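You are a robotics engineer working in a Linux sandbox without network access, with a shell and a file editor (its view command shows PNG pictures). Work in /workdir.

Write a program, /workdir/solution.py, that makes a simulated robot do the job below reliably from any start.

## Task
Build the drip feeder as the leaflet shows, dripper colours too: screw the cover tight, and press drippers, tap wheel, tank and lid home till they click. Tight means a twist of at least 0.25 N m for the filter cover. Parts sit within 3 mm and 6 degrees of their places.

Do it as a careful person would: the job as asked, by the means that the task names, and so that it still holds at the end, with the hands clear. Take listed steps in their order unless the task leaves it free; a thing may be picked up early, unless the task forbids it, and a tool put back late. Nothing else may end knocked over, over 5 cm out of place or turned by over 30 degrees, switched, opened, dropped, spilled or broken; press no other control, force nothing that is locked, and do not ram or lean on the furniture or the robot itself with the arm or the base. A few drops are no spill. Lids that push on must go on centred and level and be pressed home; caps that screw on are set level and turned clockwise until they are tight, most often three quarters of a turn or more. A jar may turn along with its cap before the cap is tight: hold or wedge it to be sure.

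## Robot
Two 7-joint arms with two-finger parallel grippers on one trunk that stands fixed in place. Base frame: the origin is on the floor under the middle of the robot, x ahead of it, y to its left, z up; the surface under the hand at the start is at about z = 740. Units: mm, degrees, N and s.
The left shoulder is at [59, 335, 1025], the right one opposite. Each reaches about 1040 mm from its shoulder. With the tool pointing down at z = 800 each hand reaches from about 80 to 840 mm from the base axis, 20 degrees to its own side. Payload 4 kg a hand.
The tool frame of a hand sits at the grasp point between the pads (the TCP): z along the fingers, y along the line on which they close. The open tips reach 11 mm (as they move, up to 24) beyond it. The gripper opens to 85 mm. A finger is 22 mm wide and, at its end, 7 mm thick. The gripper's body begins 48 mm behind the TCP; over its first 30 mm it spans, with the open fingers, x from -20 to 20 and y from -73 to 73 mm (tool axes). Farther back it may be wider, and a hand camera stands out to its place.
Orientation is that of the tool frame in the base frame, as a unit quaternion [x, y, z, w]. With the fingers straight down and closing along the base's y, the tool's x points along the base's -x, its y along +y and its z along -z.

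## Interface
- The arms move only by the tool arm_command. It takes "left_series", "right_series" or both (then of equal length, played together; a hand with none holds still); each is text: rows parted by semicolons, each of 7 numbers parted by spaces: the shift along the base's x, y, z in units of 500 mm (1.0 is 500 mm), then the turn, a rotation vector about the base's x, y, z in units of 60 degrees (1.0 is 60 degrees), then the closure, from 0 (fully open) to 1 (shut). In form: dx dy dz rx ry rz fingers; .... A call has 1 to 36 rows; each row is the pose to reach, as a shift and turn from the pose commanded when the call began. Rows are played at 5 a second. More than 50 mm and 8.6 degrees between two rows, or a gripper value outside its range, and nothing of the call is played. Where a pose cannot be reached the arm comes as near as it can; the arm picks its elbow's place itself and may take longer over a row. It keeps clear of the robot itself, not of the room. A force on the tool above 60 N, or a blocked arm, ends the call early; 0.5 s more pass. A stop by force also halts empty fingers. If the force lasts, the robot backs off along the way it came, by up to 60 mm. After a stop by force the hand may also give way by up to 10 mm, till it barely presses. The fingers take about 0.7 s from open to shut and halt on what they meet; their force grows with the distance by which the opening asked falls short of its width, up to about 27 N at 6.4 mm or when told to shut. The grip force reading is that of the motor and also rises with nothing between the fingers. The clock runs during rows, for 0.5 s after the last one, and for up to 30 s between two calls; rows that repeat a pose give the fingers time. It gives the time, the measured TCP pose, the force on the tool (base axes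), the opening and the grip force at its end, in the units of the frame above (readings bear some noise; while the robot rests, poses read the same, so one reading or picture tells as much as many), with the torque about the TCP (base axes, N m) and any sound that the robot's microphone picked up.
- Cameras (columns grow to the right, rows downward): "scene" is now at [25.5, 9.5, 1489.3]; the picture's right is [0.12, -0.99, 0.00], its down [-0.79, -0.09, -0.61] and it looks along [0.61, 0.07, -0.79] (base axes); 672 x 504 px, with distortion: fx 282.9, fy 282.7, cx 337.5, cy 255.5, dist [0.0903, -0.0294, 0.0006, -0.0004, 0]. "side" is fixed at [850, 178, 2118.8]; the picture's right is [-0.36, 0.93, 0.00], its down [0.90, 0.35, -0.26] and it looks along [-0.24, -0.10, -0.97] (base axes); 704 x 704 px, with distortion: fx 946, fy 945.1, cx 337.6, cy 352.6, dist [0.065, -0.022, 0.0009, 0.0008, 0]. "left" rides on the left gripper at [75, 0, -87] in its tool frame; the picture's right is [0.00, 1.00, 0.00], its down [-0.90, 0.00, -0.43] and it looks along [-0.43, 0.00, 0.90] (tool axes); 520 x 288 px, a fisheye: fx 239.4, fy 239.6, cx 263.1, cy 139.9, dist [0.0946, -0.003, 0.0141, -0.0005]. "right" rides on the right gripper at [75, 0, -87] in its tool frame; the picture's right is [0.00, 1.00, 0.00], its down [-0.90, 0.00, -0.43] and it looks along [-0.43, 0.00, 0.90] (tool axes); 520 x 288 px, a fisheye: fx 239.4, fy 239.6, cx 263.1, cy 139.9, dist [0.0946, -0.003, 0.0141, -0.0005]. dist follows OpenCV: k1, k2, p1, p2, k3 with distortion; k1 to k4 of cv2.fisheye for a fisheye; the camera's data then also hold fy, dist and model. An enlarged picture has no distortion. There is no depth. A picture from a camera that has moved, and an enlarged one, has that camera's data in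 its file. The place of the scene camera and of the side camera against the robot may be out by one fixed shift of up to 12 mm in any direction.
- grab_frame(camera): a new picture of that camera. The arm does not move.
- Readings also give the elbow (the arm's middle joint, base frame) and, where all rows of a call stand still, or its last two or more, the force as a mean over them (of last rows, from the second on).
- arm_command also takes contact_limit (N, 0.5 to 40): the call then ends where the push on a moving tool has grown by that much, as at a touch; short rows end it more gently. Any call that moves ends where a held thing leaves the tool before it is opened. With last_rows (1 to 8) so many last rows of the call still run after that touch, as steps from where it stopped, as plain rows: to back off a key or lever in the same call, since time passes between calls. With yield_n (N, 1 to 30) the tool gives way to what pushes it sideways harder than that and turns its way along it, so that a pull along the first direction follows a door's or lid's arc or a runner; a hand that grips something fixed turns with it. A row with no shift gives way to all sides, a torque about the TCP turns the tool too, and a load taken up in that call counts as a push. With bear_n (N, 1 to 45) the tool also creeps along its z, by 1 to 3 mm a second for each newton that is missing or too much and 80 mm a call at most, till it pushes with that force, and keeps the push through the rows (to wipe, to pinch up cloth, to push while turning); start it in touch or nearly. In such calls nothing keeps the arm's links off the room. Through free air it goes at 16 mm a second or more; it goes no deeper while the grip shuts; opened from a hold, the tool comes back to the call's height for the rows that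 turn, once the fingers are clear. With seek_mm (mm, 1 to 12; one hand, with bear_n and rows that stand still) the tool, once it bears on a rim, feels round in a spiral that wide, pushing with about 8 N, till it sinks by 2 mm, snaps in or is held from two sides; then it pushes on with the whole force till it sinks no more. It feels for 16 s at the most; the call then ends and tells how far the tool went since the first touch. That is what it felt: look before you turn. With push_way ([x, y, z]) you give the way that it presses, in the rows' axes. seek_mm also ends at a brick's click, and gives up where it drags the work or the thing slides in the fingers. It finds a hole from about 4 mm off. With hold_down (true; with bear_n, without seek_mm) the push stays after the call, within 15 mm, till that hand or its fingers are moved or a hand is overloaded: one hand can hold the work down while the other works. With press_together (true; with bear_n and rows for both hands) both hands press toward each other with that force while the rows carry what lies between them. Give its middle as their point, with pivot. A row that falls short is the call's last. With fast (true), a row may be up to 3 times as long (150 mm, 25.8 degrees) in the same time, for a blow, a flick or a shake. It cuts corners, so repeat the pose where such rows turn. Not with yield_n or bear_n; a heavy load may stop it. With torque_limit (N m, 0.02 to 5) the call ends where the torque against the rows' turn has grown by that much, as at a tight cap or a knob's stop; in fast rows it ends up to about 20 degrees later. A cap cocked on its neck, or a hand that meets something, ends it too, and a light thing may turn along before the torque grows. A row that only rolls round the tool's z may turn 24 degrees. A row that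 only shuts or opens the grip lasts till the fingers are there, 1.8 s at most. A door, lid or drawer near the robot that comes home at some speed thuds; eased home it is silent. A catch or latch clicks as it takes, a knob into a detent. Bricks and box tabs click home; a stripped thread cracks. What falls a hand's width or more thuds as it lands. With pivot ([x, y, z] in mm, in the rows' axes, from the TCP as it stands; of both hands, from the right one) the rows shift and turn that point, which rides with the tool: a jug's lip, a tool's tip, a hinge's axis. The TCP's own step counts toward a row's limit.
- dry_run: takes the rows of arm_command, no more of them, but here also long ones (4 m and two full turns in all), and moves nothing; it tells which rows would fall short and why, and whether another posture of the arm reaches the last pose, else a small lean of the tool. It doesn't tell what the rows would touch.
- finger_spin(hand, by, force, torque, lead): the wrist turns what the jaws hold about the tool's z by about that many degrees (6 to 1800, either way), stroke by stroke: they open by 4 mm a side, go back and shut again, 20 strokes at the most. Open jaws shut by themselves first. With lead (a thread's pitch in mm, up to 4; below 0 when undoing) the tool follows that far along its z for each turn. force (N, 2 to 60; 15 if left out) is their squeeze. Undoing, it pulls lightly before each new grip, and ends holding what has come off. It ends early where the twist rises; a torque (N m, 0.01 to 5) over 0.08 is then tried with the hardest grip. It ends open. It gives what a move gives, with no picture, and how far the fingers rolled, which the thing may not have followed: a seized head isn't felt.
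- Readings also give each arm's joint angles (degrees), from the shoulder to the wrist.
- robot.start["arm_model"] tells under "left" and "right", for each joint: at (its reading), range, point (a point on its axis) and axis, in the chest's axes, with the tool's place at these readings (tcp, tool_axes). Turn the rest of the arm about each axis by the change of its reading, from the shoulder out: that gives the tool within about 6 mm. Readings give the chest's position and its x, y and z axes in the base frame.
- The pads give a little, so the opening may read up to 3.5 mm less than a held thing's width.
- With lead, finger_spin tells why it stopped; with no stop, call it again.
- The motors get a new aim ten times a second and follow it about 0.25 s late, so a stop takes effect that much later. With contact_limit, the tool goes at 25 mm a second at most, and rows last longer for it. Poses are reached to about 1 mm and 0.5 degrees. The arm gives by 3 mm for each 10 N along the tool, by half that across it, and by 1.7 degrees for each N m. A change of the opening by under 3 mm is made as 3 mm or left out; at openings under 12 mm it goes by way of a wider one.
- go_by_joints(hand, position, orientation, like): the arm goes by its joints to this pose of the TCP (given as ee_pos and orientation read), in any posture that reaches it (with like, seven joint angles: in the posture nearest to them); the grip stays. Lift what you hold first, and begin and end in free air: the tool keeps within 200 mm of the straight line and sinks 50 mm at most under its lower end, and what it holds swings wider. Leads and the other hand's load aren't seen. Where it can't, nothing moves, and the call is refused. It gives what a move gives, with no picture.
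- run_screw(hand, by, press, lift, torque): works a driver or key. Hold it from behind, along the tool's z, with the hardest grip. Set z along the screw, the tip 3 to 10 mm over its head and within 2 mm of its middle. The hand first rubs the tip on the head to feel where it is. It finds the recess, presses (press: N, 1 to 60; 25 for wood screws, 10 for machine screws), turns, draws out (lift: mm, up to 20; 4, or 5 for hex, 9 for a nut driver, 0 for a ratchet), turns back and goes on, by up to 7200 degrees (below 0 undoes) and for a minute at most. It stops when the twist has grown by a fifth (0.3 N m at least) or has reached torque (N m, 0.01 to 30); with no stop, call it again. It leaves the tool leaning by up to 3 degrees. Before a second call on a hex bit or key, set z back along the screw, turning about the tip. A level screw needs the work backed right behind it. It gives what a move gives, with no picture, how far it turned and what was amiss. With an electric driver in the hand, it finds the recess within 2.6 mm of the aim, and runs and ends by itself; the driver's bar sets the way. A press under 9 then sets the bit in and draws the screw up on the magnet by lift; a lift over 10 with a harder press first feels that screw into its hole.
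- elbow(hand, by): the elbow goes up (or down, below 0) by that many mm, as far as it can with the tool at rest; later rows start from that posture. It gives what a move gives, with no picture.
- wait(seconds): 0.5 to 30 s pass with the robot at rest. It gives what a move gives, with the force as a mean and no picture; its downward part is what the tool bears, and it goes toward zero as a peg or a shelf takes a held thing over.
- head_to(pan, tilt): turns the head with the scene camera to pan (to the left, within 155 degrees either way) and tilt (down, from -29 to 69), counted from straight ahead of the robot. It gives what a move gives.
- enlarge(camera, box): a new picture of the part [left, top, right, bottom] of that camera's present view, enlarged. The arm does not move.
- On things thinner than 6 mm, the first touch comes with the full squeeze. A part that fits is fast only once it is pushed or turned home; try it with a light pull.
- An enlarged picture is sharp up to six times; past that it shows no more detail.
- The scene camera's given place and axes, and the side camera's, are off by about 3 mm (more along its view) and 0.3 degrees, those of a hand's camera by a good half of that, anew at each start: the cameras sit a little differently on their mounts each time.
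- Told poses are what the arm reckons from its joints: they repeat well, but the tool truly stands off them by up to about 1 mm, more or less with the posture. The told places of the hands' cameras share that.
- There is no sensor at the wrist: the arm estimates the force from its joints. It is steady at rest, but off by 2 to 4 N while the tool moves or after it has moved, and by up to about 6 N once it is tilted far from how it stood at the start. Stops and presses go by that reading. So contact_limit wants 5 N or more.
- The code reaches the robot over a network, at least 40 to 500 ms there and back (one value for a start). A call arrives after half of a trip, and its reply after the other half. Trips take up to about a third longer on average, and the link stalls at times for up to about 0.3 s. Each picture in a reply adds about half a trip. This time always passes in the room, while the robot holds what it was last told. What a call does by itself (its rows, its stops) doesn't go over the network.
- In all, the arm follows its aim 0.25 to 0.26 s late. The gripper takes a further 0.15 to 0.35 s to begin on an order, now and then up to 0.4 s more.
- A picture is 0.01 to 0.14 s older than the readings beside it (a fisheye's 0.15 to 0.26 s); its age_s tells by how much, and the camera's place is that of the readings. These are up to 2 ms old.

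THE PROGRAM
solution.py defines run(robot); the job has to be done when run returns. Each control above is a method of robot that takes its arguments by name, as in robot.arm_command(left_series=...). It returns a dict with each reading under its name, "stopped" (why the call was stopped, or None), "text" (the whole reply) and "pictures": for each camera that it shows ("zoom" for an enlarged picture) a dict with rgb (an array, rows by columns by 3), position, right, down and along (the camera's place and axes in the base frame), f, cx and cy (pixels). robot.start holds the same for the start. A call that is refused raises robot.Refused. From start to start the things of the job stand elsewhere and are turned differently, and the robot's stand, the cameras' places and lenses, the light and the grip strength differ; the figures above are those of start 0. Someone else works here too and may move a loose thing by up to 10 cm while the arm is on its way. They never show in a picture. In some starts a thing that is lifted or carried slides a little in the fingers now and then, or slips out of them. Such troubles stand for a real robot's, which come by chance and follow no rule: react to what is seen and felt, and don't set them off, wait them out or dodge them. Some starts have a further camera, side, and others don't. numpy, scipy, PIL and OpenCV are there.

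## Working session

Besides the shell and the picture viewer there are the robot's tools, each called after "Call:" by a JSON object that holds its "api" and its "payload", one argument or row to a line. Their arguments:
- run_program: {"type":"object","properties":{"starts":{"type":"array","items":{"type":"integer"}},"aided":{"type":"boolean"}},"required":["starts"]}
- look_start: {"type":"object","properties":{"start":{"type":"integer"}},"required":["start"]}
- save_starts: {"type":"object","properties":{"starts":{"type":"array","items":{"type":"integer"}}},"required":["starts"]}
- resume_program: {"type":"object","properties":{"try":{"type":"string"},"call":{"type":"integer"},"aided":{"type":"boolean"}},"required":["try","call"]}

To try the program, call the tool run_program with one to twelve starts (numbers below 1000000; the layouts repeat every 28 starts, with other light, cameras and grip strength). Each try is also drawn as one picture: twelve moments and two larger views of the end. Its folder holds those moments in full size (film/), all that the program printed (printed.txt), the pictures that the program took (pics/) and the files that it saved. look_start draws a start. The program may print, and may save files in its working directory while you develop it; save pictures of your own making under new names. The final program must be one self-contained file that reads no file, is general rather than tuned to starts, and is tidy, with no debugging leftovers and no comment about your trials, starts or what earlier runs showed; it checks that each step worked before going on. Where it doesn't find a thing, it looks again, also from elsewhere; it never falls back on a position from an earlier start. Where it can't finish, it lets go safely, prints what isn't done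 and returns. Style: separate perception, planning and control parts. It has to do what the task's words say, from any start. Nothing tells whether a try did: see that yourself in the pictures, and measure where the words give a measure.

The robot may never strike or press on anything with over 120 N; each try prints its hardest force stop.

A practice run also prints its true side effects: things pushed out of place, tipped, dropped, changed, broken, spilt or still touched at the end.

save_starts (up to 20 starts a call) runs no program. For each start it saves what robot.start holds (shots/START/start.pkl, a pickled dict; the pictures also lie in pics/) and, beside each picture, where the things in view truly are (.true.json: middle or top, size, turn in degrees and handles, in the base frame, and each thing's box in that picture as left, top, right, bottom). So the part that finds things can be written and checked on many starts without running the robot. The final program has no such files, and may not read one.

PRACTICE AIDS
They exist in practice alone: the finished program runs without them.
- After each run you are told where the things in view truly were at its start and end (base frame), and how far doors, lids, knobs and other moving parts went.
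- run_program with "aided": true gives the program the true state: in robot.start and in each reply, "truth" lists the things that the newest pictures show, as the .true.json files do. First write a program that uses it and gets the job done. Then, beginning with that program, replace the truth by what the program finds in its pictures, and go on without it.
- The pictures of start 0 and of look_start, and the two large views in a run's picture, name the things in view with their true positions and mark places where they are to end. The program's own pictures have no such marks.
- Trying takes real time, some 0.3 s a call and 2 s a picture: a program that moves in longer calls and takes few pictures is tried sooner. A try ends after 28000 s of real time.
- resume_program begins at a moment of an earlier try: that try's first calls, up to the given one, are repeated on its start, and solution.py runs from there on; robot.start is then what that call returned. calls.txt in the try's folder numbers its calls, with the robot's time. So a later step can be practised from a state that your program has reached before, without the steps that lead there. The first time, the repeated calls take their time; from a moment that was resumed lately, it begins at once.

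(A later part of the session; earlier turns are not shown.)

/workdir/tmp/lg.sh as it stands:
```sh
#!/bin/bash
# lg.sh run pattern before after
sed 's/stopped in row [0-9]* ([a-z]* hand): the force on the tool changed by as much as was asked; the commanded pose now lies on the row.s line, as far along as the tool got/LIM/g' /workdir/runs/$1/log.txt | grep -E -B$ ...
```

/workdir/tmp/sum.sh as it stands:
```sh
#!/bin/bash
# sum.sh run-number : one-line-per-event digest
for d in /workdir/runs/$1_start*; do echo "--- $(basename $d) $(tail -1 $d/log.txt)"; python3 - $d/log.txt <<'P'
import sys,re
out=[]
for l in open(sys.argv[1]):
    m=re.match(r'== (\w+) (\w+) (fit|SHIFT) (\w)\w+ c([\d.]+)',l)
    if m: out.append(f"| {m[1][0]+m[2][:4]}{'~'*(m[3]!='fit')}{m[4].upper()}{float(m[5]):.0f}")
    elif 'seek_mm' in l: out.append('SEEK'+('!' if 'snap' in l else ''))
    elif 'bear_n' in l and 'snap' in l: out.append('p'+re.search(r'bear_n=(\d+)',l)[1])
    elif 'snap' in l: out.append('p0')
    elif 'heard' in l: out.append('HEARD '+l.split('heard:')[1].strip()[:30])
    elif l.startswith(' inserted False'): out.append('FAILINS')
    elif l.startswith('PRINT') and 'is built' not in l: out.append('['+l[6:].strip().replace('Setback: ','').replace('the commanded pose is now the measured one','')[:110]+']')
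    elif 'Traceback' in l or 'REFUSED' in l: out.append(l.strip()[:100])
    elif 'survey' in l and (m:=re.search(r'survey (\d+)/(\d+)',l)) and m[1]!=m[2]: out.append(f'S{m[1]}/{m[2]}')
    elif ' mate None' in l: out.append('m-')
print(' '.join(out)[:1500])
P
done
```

Call:
{"api": "run_program", "payload": {
  "starts": [72,75,76,78,79,81,82,83,57,59,65,71],
  "aided": true
}}

```text
start 72: the program ran to its end; ended at 866 s after 413 calls; force stops 0; side effects: none; picture: runs/021_start72/film.png
truly, at the start (base frame, mm): filter screen middle [505.0, 295.0, 776.0], turned -90.0 degrees; orange seal middle [727.0, 36.0, 752.0], turned 65.0 degrees; filter cover middle [435.0, 400.0, 770.0], turned 175.0 degrees; feed tank middle [696.0, 482.0, 772.0], turned 44.0 degrees; tank lid middle [707.0, 127.0, 763.0], turned -109.0 degrees; tap wheel middle [710.0, -127.0, 757.0], turned 73.0 degrees; red dripper middle [532.0, -280.0, 750.0], turned -65.0 degrees; green dripper middle [600.0, -175.0, 760.0], turned -32.0 degrees; blue dripper middle [565.0, -80.0, 773.0], turned -90.0 degrees; red dripper middle [537.0, -196.0, 760.0], turned -28.0 degrees; blue dripper middle [579.0, -220.0, 760.0], turned 115.0 degrees; green dripper middle [470.0, -260.0, 750.0], turned 115.0 degrees; feeder base middle [557.0, 110.0, 780.0], turned -90.0 degrees; plywood board middle [590.0, 110.0, 755.0], turned -90.0 degrees
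truly, at the end (base frame, mm): filter screen middle [592.0, 155.0, 792.0], turned -70.0 degrees; orange seal middle [593.0, 155.0, 819.0], turned 67.0 degrees; filter cover middle [593.0, 155.0, 820.0], turned -175.0 degrees; feed tank middle [593.0, 155.0, 890.0], turned -122.0 degrees; tank lid middle [593.0, 155.0, 954.0], turned -99.0 degrees; tap wheel middle [593.0, 50.0, 797.0], turned 113.0 degrees; red dripper middle [519.0, 211.0, 794.0], turned 60.0 degrees; green dripper middle [518.0, 11.0, 794.0], turned -35.0 degrees; blue dripper middle [519.0, 131.0, 794.0], turned -90.0 degrees; red dripper middle [519.0, 91.0, 794.0], turned 102.0 degrees; blue dripper middle [519.0, 51.0, 794.0], turned -105.0 degrees; green dripper middle [519.0, 171.0, 794.0], turned 104.0 degrees; straining cloth middle [570.0, -401.0, 760.0], its own corners [[536.0, -345.0, 741.0], [521.0, -445.0, 741.0], [592.0, -480.0, 741.0], [628.0, -305.0, 741.0]], 29% lying open
The drip feeder is built.

start 75: the program ran to its end; ended at 861 s after 414 calls; force stops 0; side effects: none; picture: runs/021_start75/film.png
truly, at the start (base frame, mm): filter screen middle [555.0, 245.0, 776.0], turned -90.0 degrees; orange seal middle [739.0, 79.0, 756.0], turned -40.0 degrees; filter cover middle [519.0, 374.0, 774.0], turned 77.0 degrees; feed tank middle [808.0, 359.0, 767.0], turned -8.0 degrees; tank lid middle [738.0, 197.0, 763.0], turned 54.0 degrees; tap wheel middle [753.0, -205.0, 757.0], turned 174.0 degrees; red dripper middle [479.0, -62.0, 750.0], turned -97.0 degrees; green dripper middle [637.0, -302.0, 750.0], turned -119.0 degrees; blue dripper middle [581.0, -235.0, 760.0], turned -166.0 degrees; red dripper middle [588.0, -314.0, 750.0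], turned -54.0 degrees; blue dripper middle [572.0, -99.0, 760.0], turned 84.0 degrees; green dripper middle [508.0, -312.0, 750.0], turned -4.0 degrees; feeder base middle [607.0, 60.0, 780.0], turned -90.0 degrees; plywood board middle [640.0, 60.0, 755.0], turned -90.0 degrees; straining cloth middle [620.0, -451.0, 760.0], its own corners [[586.0, -395.0, 741.0], [571.0, -495.0, 741.0], [642.0, -530.0, 741.0], [678.0, -355.0, 741.0]], 29% lying open
truly, at the end (base frame, mm): filter screen middle [643.0, 105.0, 792.0], turned -89.0 degrees; orange seal middle [643.0, 106.0, 819.0], turned -49.0 degrees; filter cover middle [643.0, 105.0, 820.0], turned 20.0 degrees; feed tank middle [643.0, 105.0, 890.0], turned 34.0 degrees; tank lid middle [643.0, 105.0, 954.0], turned 53.0 degrees; tap wheel middle [643.0, 0.0, 797.0], turned -177.0 degrees; red dripper middle [569.0, 40.0, 794.0], turned -139.0 degrees; green dripper middle [569.0, -40.0, 794.0], turned -106.0 degrees; blue dripper middle [569.0, 0.0, 794.0], turned -107.0 degrees; red dripper middle [569.0, 160.0, 794.0], turned 144.0 degrees; blue dripper middle [569.0, 80.0, 794.0], turned 165.0 degrees; green dripper middle [569.0, 120.0, 794.0], turned -160.0 degrees; straining cloth middle [620.0, -451.0, 760.0], its own corners [[586.0, -395.0, 741.0], [571.0, -495.0, 741.0], [642.0, -530.0, 741.0], [678.0, -355.0, 741.0]], 29% lying open
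The drip feeder is built.

start 76: the program ran to its end; ended at 861 s after 398 calls; force stops 0; side effects: none; picture: runs/021_start76/film.png
truly, at the start (base frame, mm): filter screen middle [531.0, 265.0, 776.0], turned 92.0 degrees; orange seal middle [696.0, -22.0, 756.0], turned -124.0 degrees; filter cover middle [497.0, 345.0, 774.0], turned 119.0 degrees; feed tank middle [757.0, 303.0, 773.0], turned 60.0 degrees; tank lid middle [687.0, 117.0, 763.0], turned 126.0 degrees; tap wheel middle [673.0, -211.0, 757.0], turned -121.0 degrees; red dripper middle [446.0, -120.0, 750.0], turned -66.0 degrees; green dripper middle [442.0, -354.0, 750.0], turned 130.0 degrees; blue dripper middle [555.0, -316.0, 760.0], turned 35.0 degrees; red dripper middle [527.0, -148.0, 760.0], turned 147.0 degrees; blue dripper middle [505.0, -235.0, 773.0], turned -90.0 degrees; green dripper middle [511.0, -379.0, 750.0], turned -124.0 degrees; feeder base middle [557.0, 10.0, 780.0], turned -90.0 degrees; plywood board middle [590.0, 10.0, 755.0], turned -90.0 degrees
truly, at the end (base frame, mm): filter screen middle [592.0, 55.0, 792.0], turned 83.0 degrees; orange seal middle [593.0, 55.0, 819.0], turned -153.0 degrees; filter cover middle [592.0, 55.0, 820.0], turned 43.0 degrees; feed tank middle [592.0, 55.0, 890.0], turned 69.0 degrees; tank lid middle [592.0, 55.0, 954.0], turned 125.0 degrees; tap wheel middle [592.0, -50.0, 797.0], turned -111.0 degrees; red dripper middle [518.0, -10.0, 794.0], turned -168.0 degrees; green dripper middle [518.0, -90.0, 794.0], turned 120.0 degrees; blue dripper middle [518.0, -50.0, 794.0], turned -110.0 degrees; red dripper middle [518.0, 110.0, 794.0], turned 156.0 degrees; blue dripper middle [518.0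, 30.0, 794.0], turned -71.0 degrees; green dripper middle [518.0, 70.0, 794.0], turned -90.0 degrees; straining cloth middle [570.0, -501.0, 760.0], its own corners [[536.0, -445.0, 741.0], [521.0, -545.0, 741.0], [592.0, -580.0, 741.0], [628.0, -405.0, 741.0]], 29% lying open
The drip feeder is built.

start 78: the program ran to its end; ended at 828 s after 399 calls; force stops 0; side effects: none; picture: runs/021_start78/film.png
truly, at the start (base frame, mm): filter screen middle [505.0, 195.0, 776.0], turned -90.0 degrees; orange seal middle [700.0, 217.0, 756.0], turned -97.0 degrees; filter cover middle [436.0, 321.0, 770.0], turned 23.0 degrees; feed tank middle [791.0, 418.0, 767.0], turned -119.0 degrees; tank lid middle [689.0, 120.0, 763.0], turned 46.0 degrees; tap wheel middle [641.0, -326.0, 757.0], turned 79.0 degrees; red dripper middle [429.0, -39.0, 750.0], turned 12.0 degrees; green dripper middle [525.0, -151.0, 760.0], turned 99.0 degrees; blue dripper middle [426.0, -98.0, 750.0], turned -1.0 degrees; red dripper middle [575.0, -357.0, 750.0], turned 106.0 degrees; blue dripper middle [540.0, -253.0, 760.0], turned -10.0 degrees; green dripper middle [595.0, -248.0, 760.0], turned 11.0 degrees; feeder base middle [557.0, 10.0, 780.0], turned -90.0 degrees; plywood board middle [590.0, 10.0, 755.0], turned -90.0 degrees; drip feeder leaflet middle [851.0, 28.0, 873.0], turned -91.0 degrees
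truly, at the end (base frame, mm): filter screen middle [593.0, 56.0, 792.0], turned -98.0 degrees; orange seal middle [592.0, 56.0, 819.0], turned -108.0 degrees; filter cover middle [592.0, 56.0, 820.0], turned -45.0 degrees; feed tank middle [592.0, 56.0, 890.0], turned 99.0 degrees; tank lid middle [592.0, 56.0, 954.0], turned 46.0 degrees; tap wheel middle [592.0, -49.0, 797.0], turned 79.0 degrees; red dripper middle [518.0, -9.0, 794.0], turned -60.0 degrees; green dripper middle [518.0, 71.0, 794.0], turned 164.0 degrees; blue dripper middle [518.0, 31.0, 794.0], turned 179.0 degrees; red dripper middle [518.0, 111.0, 794.0], turned 179.0 degrees; blue dripper middle [518.0, -49.0, 794.0], turned 64.0 degrees; green dripper middle [518.0, -89.0, 794.0], turned -36.0 degrees; straining cloth middle [570.0, -501.0, 760.0], its own corners [[536.0, -445.0, 741.0], [521.0, -545.0, 741.0], [592.0, -580.0, 741.0], [628.0, -405.0, 741.0]], 29% lying open
The drip feeder is built.

start 79: the program ran to its end; ended at 856 s after 381 calls; force stops 0; side effects: none; picture: runs/021_start79/film.png
truly, at the start (base frame, mm): filter screen middle [477.0, 45.0, 766.0], turned 103.0 degrees; orange seal middle [701.0, 268.0, 756.0], turned -107.0 degrees; filter cover middle [614.0, 386.0, 774.0], turned -165.0 degrees; feed tank middle [806.0, 504.0, 767.0], turned -120.0 degrees; tank lid middle [735.0, 179.0, 763.0], turned 96.0 degrees; tap wheel middle [660.0, -174.0, 757.0], turned 127.0 degrees; red dripper middle [528.0, -315.0, 750.0], turned -4.0 degrees; green dripper middle [490.0, -17.0, 750.0], turned 33.0 degrees; blue dripper middle [487.0, -62.0, 750.0], turned 177.0 degrees; red dripper middle [598.0, -299.0, 750.0], turned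 -166.0 degrees; blue dripper middle [588.0, -169.0, 760.0], turned -36.0 degrees; green dripper middle [588.0, -262.0, 760.0], turned 5.0 degrees; straining cloth middle [620.0, -451.0, 760.0], its own corners [[586.0, -395.0, 741.0], [571.0, -495.0, 741.0], [642.0, -530.0, 741.0], [678.0, -355.0, 741.0]], 29% lying open; feeder base middle [607.0, 60.0, 780.0], turned -90.0 degrees; plywood board middle [640.0, 60.0, 755.0], turned -90.0 degrees
truly, at the end (base frame, mm): filter screen middle [643.0, 106.0, 792.0], turned 153.0 degrees; orange seal middle [643.0, 106.0, 819.0], turned -117.0 degrees; filter cover middle [642.0, 105.0, 820.0], turned 168.0 degrees; feed tank middle [642.0, 105.0, 890.0], turned -152.0 degrees; tank lid middle [642.0, 105.0, 954.0], turned 95.0 degrees; tap wheel middle [642.0, 0.0, 797.0], turned 117.0 degrees; red dripper middle [568.0, 160.0, 794.0], turned 70.0 degrees; green dripper middle [568.0, 120.0, 794.0], turned 69.0 degrees; blue dripper middle [568.0, 80.0, 794.0], turned 144.0 degrees; red dripper middle [568.0, 40.0, 794.0], turned -73.0 degrees; blue dripper middle [568.0, 0.0, 794.0], turned -147.0 degrees; green dripper middle [568.0, -40.0, 794.0], turned 156.0 degrees; straining cloth middle [620.0, -451.0, 760.0], its own corners [[586.0, -395.0, 741.0], [571.0, -495.0, 741.0], [642.0, -530.0, 741.0], [678.0, -355.0, 741.0]], 29% lying open
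The drip feeder is built.

start 81: the program ran to its end; ended at 885 s after 382 calls; force stops 0; side effects: none; picture: runs/021_start81/film.png
truly, at the start (base frame, mm): filter screen middle [467.0, 285.0, 776.0], turned 90.0 degrees; orange seal middle [731.0, -18.0, 750.0], turned 168.0 degrees; filter cover middle [541.0, 337.0, 764.0], turned -75.0 degrees; feed tank middle [738.0, 291.0, 774.0], turned -46.0 degrees; tank lid middle [693.0, 59.0, 763.0], turned 93.0 degrees; tap wheel middle [664.0, -321.0, 757.0], turned -62.0 degrees; red dripper middle [533.0, -427.0, 750.0], turned -152.0 degrees; green dripper middle [540.0, -228.0, 760.0], turned 3.0 degrees; blue dripper middle [398.0, -106.0, 750.0], turned 20.0 degrees; red dripper middle [429.0, -150.0, 750.0], turned -107.0 degrees; blue dripper middle [523.0, -365.0, 760.0], turned 139.0 degrees; green dripper middle [581.0, -402.0, 750.0], turned -31.0 degrees; feeder base middle [557.0, -40.0, 780.0], turned -90.0 degrees; plywood board middle [590.0, -40.0, 755.0], turned -90.0 degrees; drip feeder leaflet middle [860.0, -40.0, 873.0], turned -90.0 degrees
truly, at the end (base frame, mm): filter screen middle [593.0, 6.0, 792.0], turned 50.0 degrees; orange seal middle [593.0, 6.0, 819.0], turned -143.0 degrees; filter cover middle [593.0, 6.0, 820.0], turned -81.0 degrees; feed tank middle [593.0, 6.0, 890.0], turned -101.0 degrees; tank lid middle [593.0, 6.0, 954.0], turned 122.0 degrees; tap wheel middle [593.0, -99.0, 797.0], turned -21.0 degrees; red dripper middle [519.0, 61.0, 794.0], turned 169.0 degrees; green dripper middle [518.0, -139.0, 794.0], turned 115.0 degrees; blue dripper middle [519.0, -19.0, 794.0], turned 38.0 degrees; red dripper middle [519.0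, -59.0, 794.0], turned -60.0 degrees; blue dripper middle [519.0, -99.0, 794.0], turned -85.0 degrees; green dripper middle [519.0, 21.0, 794.0], turned -155.0 degrees; straining cloth middle [570.0, -551.0, 760.0], its own corners [[536.0, -495.0, 741.0], [521.0, -595.0, 741.0], [592.0, -630.0, 741.0], [628.0, -455.0, 741.0]], 29% lying open
The drip feeder is built.

start 82: the program ran to its end; ended at 773 s after 371 calls; force stops 0; side effects: none; picture: runs/021_start82/film.png
truly, at the start (base frame, mm): filter screen middle [524.0, 318.0, 766.0], turned -16.0 degrees; orange seal middle [692.0, 54.0, 756.0], turned -163.0 degrees; filter cover middle [565.0, 231.0, 774.0], turned -2.0 degrees; feed tank middle [651.0, 359.0, 767.0], turned 7.0 degrees; tank lid middle [705.0, 145.0, 763.0], turned -90.0 degrees; tap wheel middle [666.0, -339.0, 757.0], turned 140.0 degrees; red dripper middle [527.0, -197.0, 760.0], turned 96.0 degrees; green dripper middle [424.0, -85.0, 750.0], turned 175.0 degrees; blue dripper middle [457.0, -414.0, 750.0], turned 1.0 degrees; red dripper middle [533.0, -317.0, 760.0], turned 139.0 degrees; blue dripper middle [526.0, -408.0, 750.0], turned 9.0 degrees; green dripper middle [539.0, -240.0, 760.0], turned -15.0 degrees; feeder base middle [557.0, -40.0, 780.0], turned -90.0 degrees; plywood board middle [590.0, -40.0, 755.0], turned -90.0 degrees; drip feeder leaflet middle [851.0, -30.0, 873.0], turned -90.0 degrees
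truly, at the end (base frame, mm): filter screen middle [594.0, 5.0, 792.0], turned -76.0 degrees; orange seal middle [594.0, 6.0, 819.0], turned 150.0 degrees; filter cover middle [593.0, 5.0, 820.0], turned -29.0 degrees; feed tank middle [651.0, 359.0, 767.0], turned 7.0 degrees; tank lid middle [705.0, 145.0, 763.0], turned -90.0 degrees; tap wheel middle [593.0, -100.0, 797.0], turned 159.0 degrees; red dripper middle [520.0, 60.0, 794.0], turned -175.0 degrees; green dripper middle [520.0, 20.0, 794.0], turned -155.0 degrees; blue dripper middle [519.0, -100.0, 794.0], turned 145.0 degrees; red dripper middle [519.0, -60.0, 794.0], turned -94.0 degrees; blue dripper middle [519.0, -20.0, 794.0], turned 179.0 degrees; green dripper middle [519.0, -140.0, 794.0], turned 44.0 degrees; feeder base middle [558.0, -40.0, 780.0], turned -90.0 degrees; plywood board middle [590.0, -40.0, 755.0], turned -90.0 degrees; drip feeder leaflet middle [851.0, -30.0, 873.0], turned -90.0 degrees
While clearing the hands: the right hand finds no clear way.
Not done: filter cover, feed tank, tank lid.

start 83: the program ran to its end; ended at 775 s after 378 calls; force stops 0; side effects: none; picture: runs/021_start83/film.png
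truly, at the start (base frame, mm): filter screen middle [529.0, 390.0, 754.0], turned 1.0 degrees; orange seal middle [691.0, -1.0, 756.0], turned -136.0 degrees; filter cover middle [431.0, 313.0, 769.0], turned 113.0 degrees; feed tank middle [655.0, 515.0, 767.0], turned -96.0 degrees; tank lid middle [688.0, 177.0, 763.0], turned -59.0 degrees; tap wheel middle [666.0, -304.0, 757.0], turned 164.0 degrees; red dripper middle [469.0, -367.0, 750.0], turned -67.0 degrees; green dripper middle [438.0, -88.0, 750.0], turned 98.0 degrees; blue dripper middle [495.0, -155.0, 760.0], turned 107.0 degrees; red dripper middle [583.0, -344.0, 750.0], turned 147.0 degrees; blue dripper middle [505.0, -289.0, 773.0], turned 136.0 degrees; green dripper middle [548.0, -355.0, 750.0], turned 9.0 degrees; feeder base middle [557.0, 10.0, 780.0], turned -90.0 degrees; plywood board middle [590.0, 10.0, 755.0], turned -90.0 degrees; straining cloth middle [570.0, -501.0, 760.0], its own corners [[536.0, -445.0, 741.0], [521.0, -545.0, 741.0], [592.0, -580.0, 741.0], [628.0, -405.0, 741.0]], 29% lying open
truly, at the end (base frame, mm): filter screen middle [593.0, 56.0, 792.0], turned 36.0 degrees; orange seal middle [593.0, 56.0, 819.0], turned -138.0 degrees; filter cover middle [593.0, 55.0, 820.0], turned 93.0 degrees; feed tank middle [593.0, 55.0, 890.0], turned 99.0 degrees; tank lid middle [593.0, 55.0, 954.0], turned -60.0 degrees; tap wheel middle [593.0, -50.0, 797.0], turned 143.0 degrees; red dripper middle [519.0, 110.0, 794.0], turned -71.0 degrees; green dripper middle [519.0, -90.0, 794.0], turned 166.0 degrees; blue dripper middle [519.0, -50.0, 794.0], turned 62.0 degrees; red dripper middle [519.0, -10.0, 794.0], turned -74.0 degrees; blue dripper middle [519.0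, 30.0, 794.0], turned 162.0 degrees; green dripper middle [519.0, 70.0, 794.0], turned 158.0 degrees; straining cloth middle [570.0, -501.0, 760.0], its own corners [[536.0, -445.0, 741.0], [521.0, -545.0, 741.0], [592.0, -580.0, 741.0], [628.0, -405.0, 741.0]], 29% lying open
The drip feeder is built.

start 57: the program ran to its end; ended at 927 s after 416 calls; force stops 0; side effects: none; picture: runs/021_start57/film.png
truly, at the start (base frame, mm): filter screen middle [493.0, 378.0, 766.0], turned -133.0 degrees; orange seal middle [627.0, 195.0, 756.0], turned 130.0 degrees; filter cover middle [536.0, 308.0, 774.0], turned 14.0 degrees; feed tank middle [658.0, 409.0, 767.0], turned 176.0 degrees; tank lid middle [682.0, -118.0, 763.0], turned -177.0 degrees; tap wheel middle [615.0, -255.0, 757.0], turned 41.0 degrees; red dripper middle [444.0, -54.0, 750.0], turned -125.0 degrees; green dripper middle [546.0, -145.0, 760.0], turned 84.0 degrees; blue dripper middle [445.0, -117.0, 751.0], turned 114.0 degrees; red dripper middle [567.0, -354.0, 750.0], turned -16.0 degrees; blue dripper middle [503.0, -352.0, 750.0], turned -141.0 degrees; green dripper middle [486.0, -388.0, 750.0], turned 4.0 degrees; feeder base middle [557.0, 10.0, 780.0], turned -90.0 degrees; plywood board middle [590.0, 10.0, 755.0], turned -90.0 degrees
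truly, at the end (base frame, mm): filter screen middle [593.0, 54.0, 792.0], turned -133.0 degrees; orange seal middle [593.0, 55.0, 819.0], turned 121.0 degrees; filter cover middle [593.0, 55.0, 820.0], turned -53.0 degrees; feed tank middle [593.0, 55.0, 890.0], turned -140.0 degrees; tank lid middle [593.0, 55.0, 954.0], turned -176.0 degrees; tap wheel middle [593.0, -50.0, 797.0], turned 130.0 degrees; red dripper middle [519.0, 110.0, 794.0], turned 71.0 degrees; green dripper middle [519.0, -90.0, 794.0], turned 176.0 degrees; blue dripper middle [519.0, 30.0, 794.0], turned -168.0 degrees; red dripper middle [519.0, -10.0, 794.0], turned -110.0 degrees; blue dripper middle [519.0, -50.0, 794.0], turned 134.0 degrees; green dripper middle [519.0, 70.0, 794.0], turned -179.0 degrees; straining cloth middle [570.0, -501.0, 760.0], its own corners [[536.0, -445.0, 741.0], [521.0, -545.0, 741.0], [592.0, -580.0, 741.0], [628.0, -405.0, 741.0]], 29% lying open
The drip feeder is built.

start 59: the program ran to its end; ended at 867 s after 408 calls; force stops 0; side effects: none; picture: runs/021_start59/film.png
truly, at the start (base frame, mm): filter screen middle [505.0, 145.0, 776.0], turned -90.0 degrees; orange seal middle [613.0, 166.0, 756.0], turned -5.0 degrees; filter cover middle [506.0, 246.0, 774.0], turned -176.0 degrees; feed tank middle [564.0, 262.0, 777.0], turned 175.0 degrees; tank lid middle [702.0, 166.0, 763.0], turned -101.0 degrees; tap wheel middle [726.0, -345.0, 753.0], turned -158.0 degrees; red dripper middle [524.0, -403.0, 750.0], turned -99.0 degrees; green dripper middle [419.0, -93.0, 750.0], turned -60.0 degrees; blue dripper middle [420.0, -163.0, 750.0], turned -63.0 degrees; red dripper middle [537.0, -346.0, 760.0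], turned -33.0 degrees; blue dripper middle [442.0, -416.0, 750.0], turned 53.0 degrees; green dripper middle [535.0, -237.0, 760.0], turned -38.0 degrees; feeder base middle [557.0, -40.0, 780.0], turned -90.0 degrees; plywood board middle [590.0, -40.0, 755.0], turned -90.0 degrees
truly, at the end (base frame, mm): filter screen middle [593.0, 6.0, 792.0], turned -110.0 degrees; orange seal middle [593.0, 5.0, 819.0], turned 24.0 degrees; filter cover middle [593.0, 6.0, 820.0], turned 136.0 degrees; feed tank middle [593.0, 6.0, 890.0], turned 11.0 degrees; tank lid middle [593.0, 6.0, 954.0], turned -122.0 degrees; tap wheel middle [593.0, -99.0, 797.0], turned -78.0 degrees; red dripper middle [519.0, 61.0, 794.0], turned 170.0 degrees; green dripper middle [519.0, 21.0, 794.0], turned -79.0 degrees; blue dripper middle [519.0, -19.0, 794.0], turned -79.0 degrees; red dripper middle [519.0, -59.0, 794.0], turned -67.0 degrees; blue dripper middle [519.0, -99.0, 794.0], turned 116.0 degrees; green dripper middle [519.0, -139.0, 794.0], turned 139.0 degrees; straining cloth middle [570.0, -551.0, 760.0], its own corners [[536.0, -495.0, 741.0], [521.0, -595.0, 741.0], [592.0, -630.0, 741.0], [628.0, -455.0, 741.0]], 29% lying open
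The drip feeder is built.

start 65: the program ran to its end; ended at 789 s after 383 calls; force stops 0; side effects: none; picture: runs/021_start65/film.png
truly, at the start (base frame, mm): filter screen middle [474.0, 301.0, 776.0], turned 60.0 degrees; orange seal middle [706.0, 229.0, 756.0], turned 178.0 degrees; filter cover middle [558.0, 329.0, 774.0], turned 54.0 degrees; feed tank middle [671.0, 410.0, 767.0], turned -2.0 degrees; tank lid middle [706.0, -18.0, 763.0], turned 130.0 degrees; tap wheel middle [640.0, -306.0, 757.0], turned -114.0 degrees; red dripper middle [343.0, -45.0, 751.0], turned -14.0 degrees; green dripper middle [428.0, -124.0, 750.0], turned 3.0 degrees; blue dripper middle [548.0, -153.0, 760.0], turned -6.0 degrees; red dripper middle [621.0, -372.0, 751.0], turned 149.0 degrees; blue dripper middle [599.0, -290.0, 760.0], turned -42.0 degrees; green dripper middle [503.0, -354.0, 750.0], turned 3.0 degrees; feeder base middle [557.0, 10.0, 780.0], turned -90.0 degrees; plywood board middle [590.0, 10.0, 755.0], turned -90.0 degrees
truly, at the end (base frame, mm): filter screen middle [593.0, 54.0, 792.0], turned 91.0 degrees; orange seal middle [593.0, 54.0, 819.0], turned 168.0 degrees; filter cover middle [593.0, 55.0, 820.0], turned 34.0 degrees; feed tank middle [593.0, 55.0, 890.0], turned -87.0 degrees; tank lid middle [593.0, 55.0, 954.0], turned 110.0 degrees; tap wheel middle [593.0, -50.0, 797.0], turned -74.0 degrees; red dripper middle [519.0, 110.0, 794.0], turned -63.0 degrees; green dripper middle [519.0, 70.0, 794.0], turned 92.0 degrees; blue dripper middle [519.0, 30.0, 794.0], turned -121.0 degrees; red dripper middle [519.0, -10.0, 794.0], turned 166.0 degrees; blue dripper middle [519.0, -50.0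, 794.0], turned -66.0 degrees; green dripper middle [519.0, -90.0, 794.0], turned 170.0 degrees; straining cloth middle [570.0, -501.0, 760.0], its own corners [[536.0, -445.0, 741.0], [521.0, -545.0, 741.0], [592.0, -580.0, 741.0], [628.0, -405.0, 741.0]], 29% lying open
The drip feeder is built.

start 71: the program ran to its end; ended at 872 s after 414 calls; force stops 0; side effects: none; picture: runs/021_start71/film.png
truly, at the start (base frame, mm): filter screen middle [552.0, 235.0, 776.0], turned 82.0 degrees; orange seal middle [580.0, 95.0, 756.0], turned -90.0 degrees; filter cover middle [432.0, 204.0, 769.0], turned -88.0 degrees; feed tank middle [797.0, 222.0, 767.0], turned -37.0 degrees; tank lid middle [675.0, 85.0, 763.0], turned -90.0 degrees; tap wheel middle [728.0, -342.0, 752.0], turned -56.0 degrees; red dripper middle [535.0, -306.0, 760.0], turned 7.0 degrees; green dripper middle [408.0, -194.0, 750.0], turned -100.0 degrees; blue dripper middle [568.0, -460.0, 750.0], turned -45.0 degrees; red dripper middle [413.0, -152.0, 750.0], turned -83.0 degrees; blue dripper middle [497.0, -480.0, 750.0], turned -140.0 degrees; green dripper middle [572.0, -252.0, 760.0], turned 93.0 degrees; feeder base middle [557.0, -90.0, 780.0], turned -90.0 degrees; plywood board middle [590.0, -90.0, 755.0], turned -90.0 degrees
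truly, at the end (base frame, mm): filter screen middle [592.0, -45.0, 792.0], turned 102.0 degrees; orange seal middle [592.0, -44.0, 819.0], turned -71.0 degrees; filter cover middle [593.0, -45.0, 820.0], turned -172.0 degrees; feed tank middle [593.0, -45.0, 890.0], turned -96.0 degrees; tank lid middle [593.0, -45.0, 954.0], turned -90.0 degrees; tap wheel middle [593.0, -150.0, 797.0], turned 8.0 degrees; red dripper middle [519.0, -109.0, 794.0], turned -140.0 degrees; green dripper middle [519.0, -29.0, 794.0], turned -139.0 degrees; blue dripper middle [519.0, -149.0, 794.0], turned 6.0 degrees; red dripper middle [519.0, 11.0, 794.0], turned -140.0 degrees; blue dripper middle [519.0, -69.0, 794.0], turned 45.0 degrees; green dripper middle [519.0, -189.0, 794.0], turned -73.0 degrees; straining cloth middle [570.0, -601.0, 760.0], its own corners [[536.0, -545.0, 741.0], [521.0, -645.0, 741.0], [592.0, -680.0, 741.0], [628.0, -505.0, 741.0]], 29% lying open
The drip feeder is built.
```

```bash
cd /workdir; tmp/sum.sh 021 | cut -c1-420; tmp/lg.sh 021_start82 "finger_spin" 8 14 230 | head -40
```

```text
--- 021_start57 END cpu 130.08 t 926.7 calls 416
| bdripR5 p18 | gdripR5 p18 | rdripL6 p18 | rdripR8 p18 | gdrip~L2 | gdripL4 p18 | bdrip~R2 | bdripR6 p18 | twheeR1 p12 | fscreL4 | osealL3 | fcoveL1 | ftankL2 p25 | tlidR2 p12
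--- 021_start59 END cpu 147.09 t 867.2 calls 408
| bdripR5 [the fingers missed the blue dripper.] | gdripR5 p18 | bdripR4 p18 | bdripR5 p18 | rdripR5 p18 | gdrip~R4 | gdripL5 p18 | rdrip~R4 | rdripR4 p18 | twheeR2 p18 | fscreR3 | osealR3 | fcoveR1 | ftankR2 p25 | tlidL2 SEEK p12
--- 021_start65 END cpu 119.49 t 789.0 calls 383
| bdripL4 p18 | gdripL4 p25 | rdripR5 p18 | rdripR4 p18 | gdripR6 p18 | bdripR7 p18 | twheeR1 p12 | fscreL3 | osealL3 | fcoveL0 HEARD thud stopped in row 10 (left h [the filter cover has slipped out of the fingers.] | fcoveL0 | ftankL2 p25 | tlidL2 p18
--- 021_start71 END cpu 114.92 t 871.7 calls 414
| rdripL4 p18 | gdripL4 p18 | bdripR6 SEEK! | bdripR6 SEEK p18 | gdrip~R1 | gdripR4 p18 | rdrip~R1 | rdripR5 FAILINS FAILINS p25 | twheeR2 p12 | fscreL3 | osealL3 | fcoveR1 | ftankL2 SEEK p25 | tlidL2 p12
--- 021_start72 END cpu 157.65 t 865.6 calls 413
| bdripL1 p18 | rdripL4 p12 | gdripR5 [the fingers missed the green dripper.] | gdripR5 p18 | gdripR7 p18 | bdrip~R1 | bdripR5 p12 | rdrip~L4 | rdripR5 p18 | twheeR1 p12 | fscreL3 | osealR5 | fcoveL1 | ftankL2 p25 | tlidL2 p18
--- 021_start75 END cpu 156.6 t 860.4 calls 414
| gdripL5 p18 | rdripR5 p18 | rdripL4 p18 | gdripR8 [the right hand finds no clear way.] | bdrip~R1 | bdripR4 p18 | bdrip~R2 | bdripR4 p25 | gdrip~R1 | gdripR4 p18 | twheeR1 p12 | fscreL3 | osealL3 | fcoveL1 | ftankL2 p18 | tlidL2 p12
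--- 021_start76 END cpu 151.18 t 860.4 calls 398
| bdripR2 | bdripR2 p18 | gdripR5 p18 | rdripL5 p18 | gdripR5 p18 | bdripR6 p18 | rdripL7 p18 | twheeR1 p12 | fscreL4 [the fingers missed the filter screen.] | fscreL3 | osealL3 | fcoveL1 | ftank~L2 | ftankL2 p25 | tlidL2 SEEK p12
--- 021_start78 END cpu 154.56 t 828.5 calls 399
| rdripR5 p18 | rdripR5 SEEK p18 | gdripR5 p18 | bdripR6 p18 | bdrip~R2 | bdripR4 p18 | gdrip~R2 | gdripR4 p18 | twheeR1 p12 | fscreR3 [the filter screen is not where it was.] | fscreL4 | osealL4 | fcoveR1 | ftankL2 p25 | tlidL2 p18
--- 021_start79 END cpu 134.1 t 856.1 calls 381
| bdripR4 SEEK p18 | gdripL4 p12 | rdripL4 p12 | gdripR5 SEEK p18 | rdrip~R1 [the red dripper is not where it was.] | rdripR6 p18 | bdrip~L4 | bdripR4 p18 | twheeR0 p12 | fscreL3 | osealL3 | fcoveL0 | ftankL2 SEEK p18 | tlidL2 p12
--- 021_start81 END cpu 115.0 t 884.4 calls 382
| bdripR5 p18 | rdripR5 p18 | rdripR5 p18 | bdripR7 p18 | gdripR8 p18 | gdrip~R1 | gdripR5 FAILINS p18 | twheeR1 p12 | fscreR4 | osealR4 | fcoveR1 | ftankR1 p25 | tlidR2 p12
--- 021_start82 END cpu 165.61 t 773.2 calls 371
| gdripL4 p25 | bdripR5 SEEK p18 | bdripR6 SEEK! | rdrip~L1 [the red dripper has slipped out of the fingers.] | rdripL4 p25 | gdrip~R3 | gdripL5 p25 | rdrip~L5 | rdripL5 p18 | twheeR1 p12 | fscreL4 | osealL4 | fcoveL1 [the right hand finds no clear way.] [the right hand finds no clear way.] [the right hand finds no clear way.] [the right hand finds no clear way.] [the right hand finds no clear way.] [the right hand f
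--- 021_start83 END cpu 105.64 t 775.4 calls 378
| bdripL2 p18 | rdripR4 p18 | gdripR5 SEEK p25 | rdripR6 p18 | gdripL7 p12 | bdrip~R1 | bdripR5 SEEK p18 | twheeR1 p18 | fscreL7 | osealR3 | fcoveR0 | ftankL3 p18 | tlidL2 p12
 d91 mate (array([ 0. , -1.1, -0.3]), -0.0) hit 536 sup 0.68
 d92 seated filter cover [-0.3  0.4  0.4] lean 0.85 err [ 0.7  0.5 -2. ] tilt 0/1
 d93 upright filter cover [-0.5 -0.   0. ] hit 268 sup 0.68 err [ 0.5  0.1 -2.3] tilt 0/0
  #360 t622 l 19 p [379.6 559.3 999.9] F [-0.2 -1.3  1.7] Tz 0.07 o 64.7 g 0.0
  #362 t627 r 22 p [592.6   5.4 886.8] F [ 2.2 -0.9  1.2] Tz 0.02 o 77.3 g 0.1
 d94 mate (array([ 0.8, -0.3,  2.3]), -0.0) hit 961 sup 0.66
 d95 mate (array([-0.6,  0.5, -0.5]), 0.2) hit 522 sup 0.56
  #365 t631 r 12 contact_limit=8 p [594.    4.8 833.8] F [-1.1  0.4  1.4] Tz -0.01 o 77.3 g 0.0
  #366 t703 r finger_spin by=1700.0 force=60 torque=0.4 lead=3.0 p [592.5   5.4 826.1] F [3.  1.1 1.1] Tz 0.13 o 72.0 g 0.1 fingers rolled: 1020.0 strokes: 6
  #367 t728 r finger_spin by=680.0 force=60 torque=0.4 lead=3.0 p [592.5   5.4 825.9] F [0.8 1.4 0.7] Tz -0.12 o 72.0 g 0.0 STOP the twist at the wrist rose to the torque asked for fingers rolled: 70.0 strokes: 3 stopped: the twis
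  #368 t742 r finger_spin by=20 force=60 torque=0.6 lead=3.0 p [592.2   5.5 825.4] F [-0.1  0.2  0.6] Tz 0.07 o 72.0 g 0.2 STOP the twist at the wrist rose to the torque asked for fingers rolled: 1.0 strokes: 2 stopped: the twist 
  #369 t755 r finger_spin by=610.0 force=60 torque=0.4 lead=3.0 p [591.8   5.5 823.9] F [-0.6 -0.4  0.2] Tz 0.0 o 72.0 g 0.0 STOP the twist at the wrist rose to the torque asked for fingers rolled: 0.0 strokes: 2 stopped: the twis
  #370 t768 r finger_spin by=20 force=60 torque=0.6 lead=3.0 p [592.3   5.  822.3] F [ 1.4 -0.2  0.5] Tz 0.09 o 72.0 g 0.1 STOP the twist at the wrist rose to the torque asked for fingers rolled: 1.0 strokes: 2 stopped: the twist 
  #371 t773 r 29 p [594.    4.7 873.6] F [0.1 0.2 0.2] Tz -0.04 o 72.0 g 0.0 right hand out of reach, approached as far as the arm can: row 22 (row 22: joint 5, 7 at its end (1 is at the shoulder); short by 2.0 mm and 4.0 degrees)
  WAYPOINTS
PRINT Setback: the right hand finds no clear way.
  WAYPOINTS
PRINT Setback: the right hand finds no clear way.
  WAYPOINTS
PRINT Setback: the right hand finds no clear way.
  WAYPOINTS
PRINT Setback: the right hand finds no clear way.
  WAYPOINTS
PRINT Setback: the right hand finds no clear way.
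  WAYPOINTS
PRINT Setback: the right hand finds no clear way.
  WAYPOINTS
```

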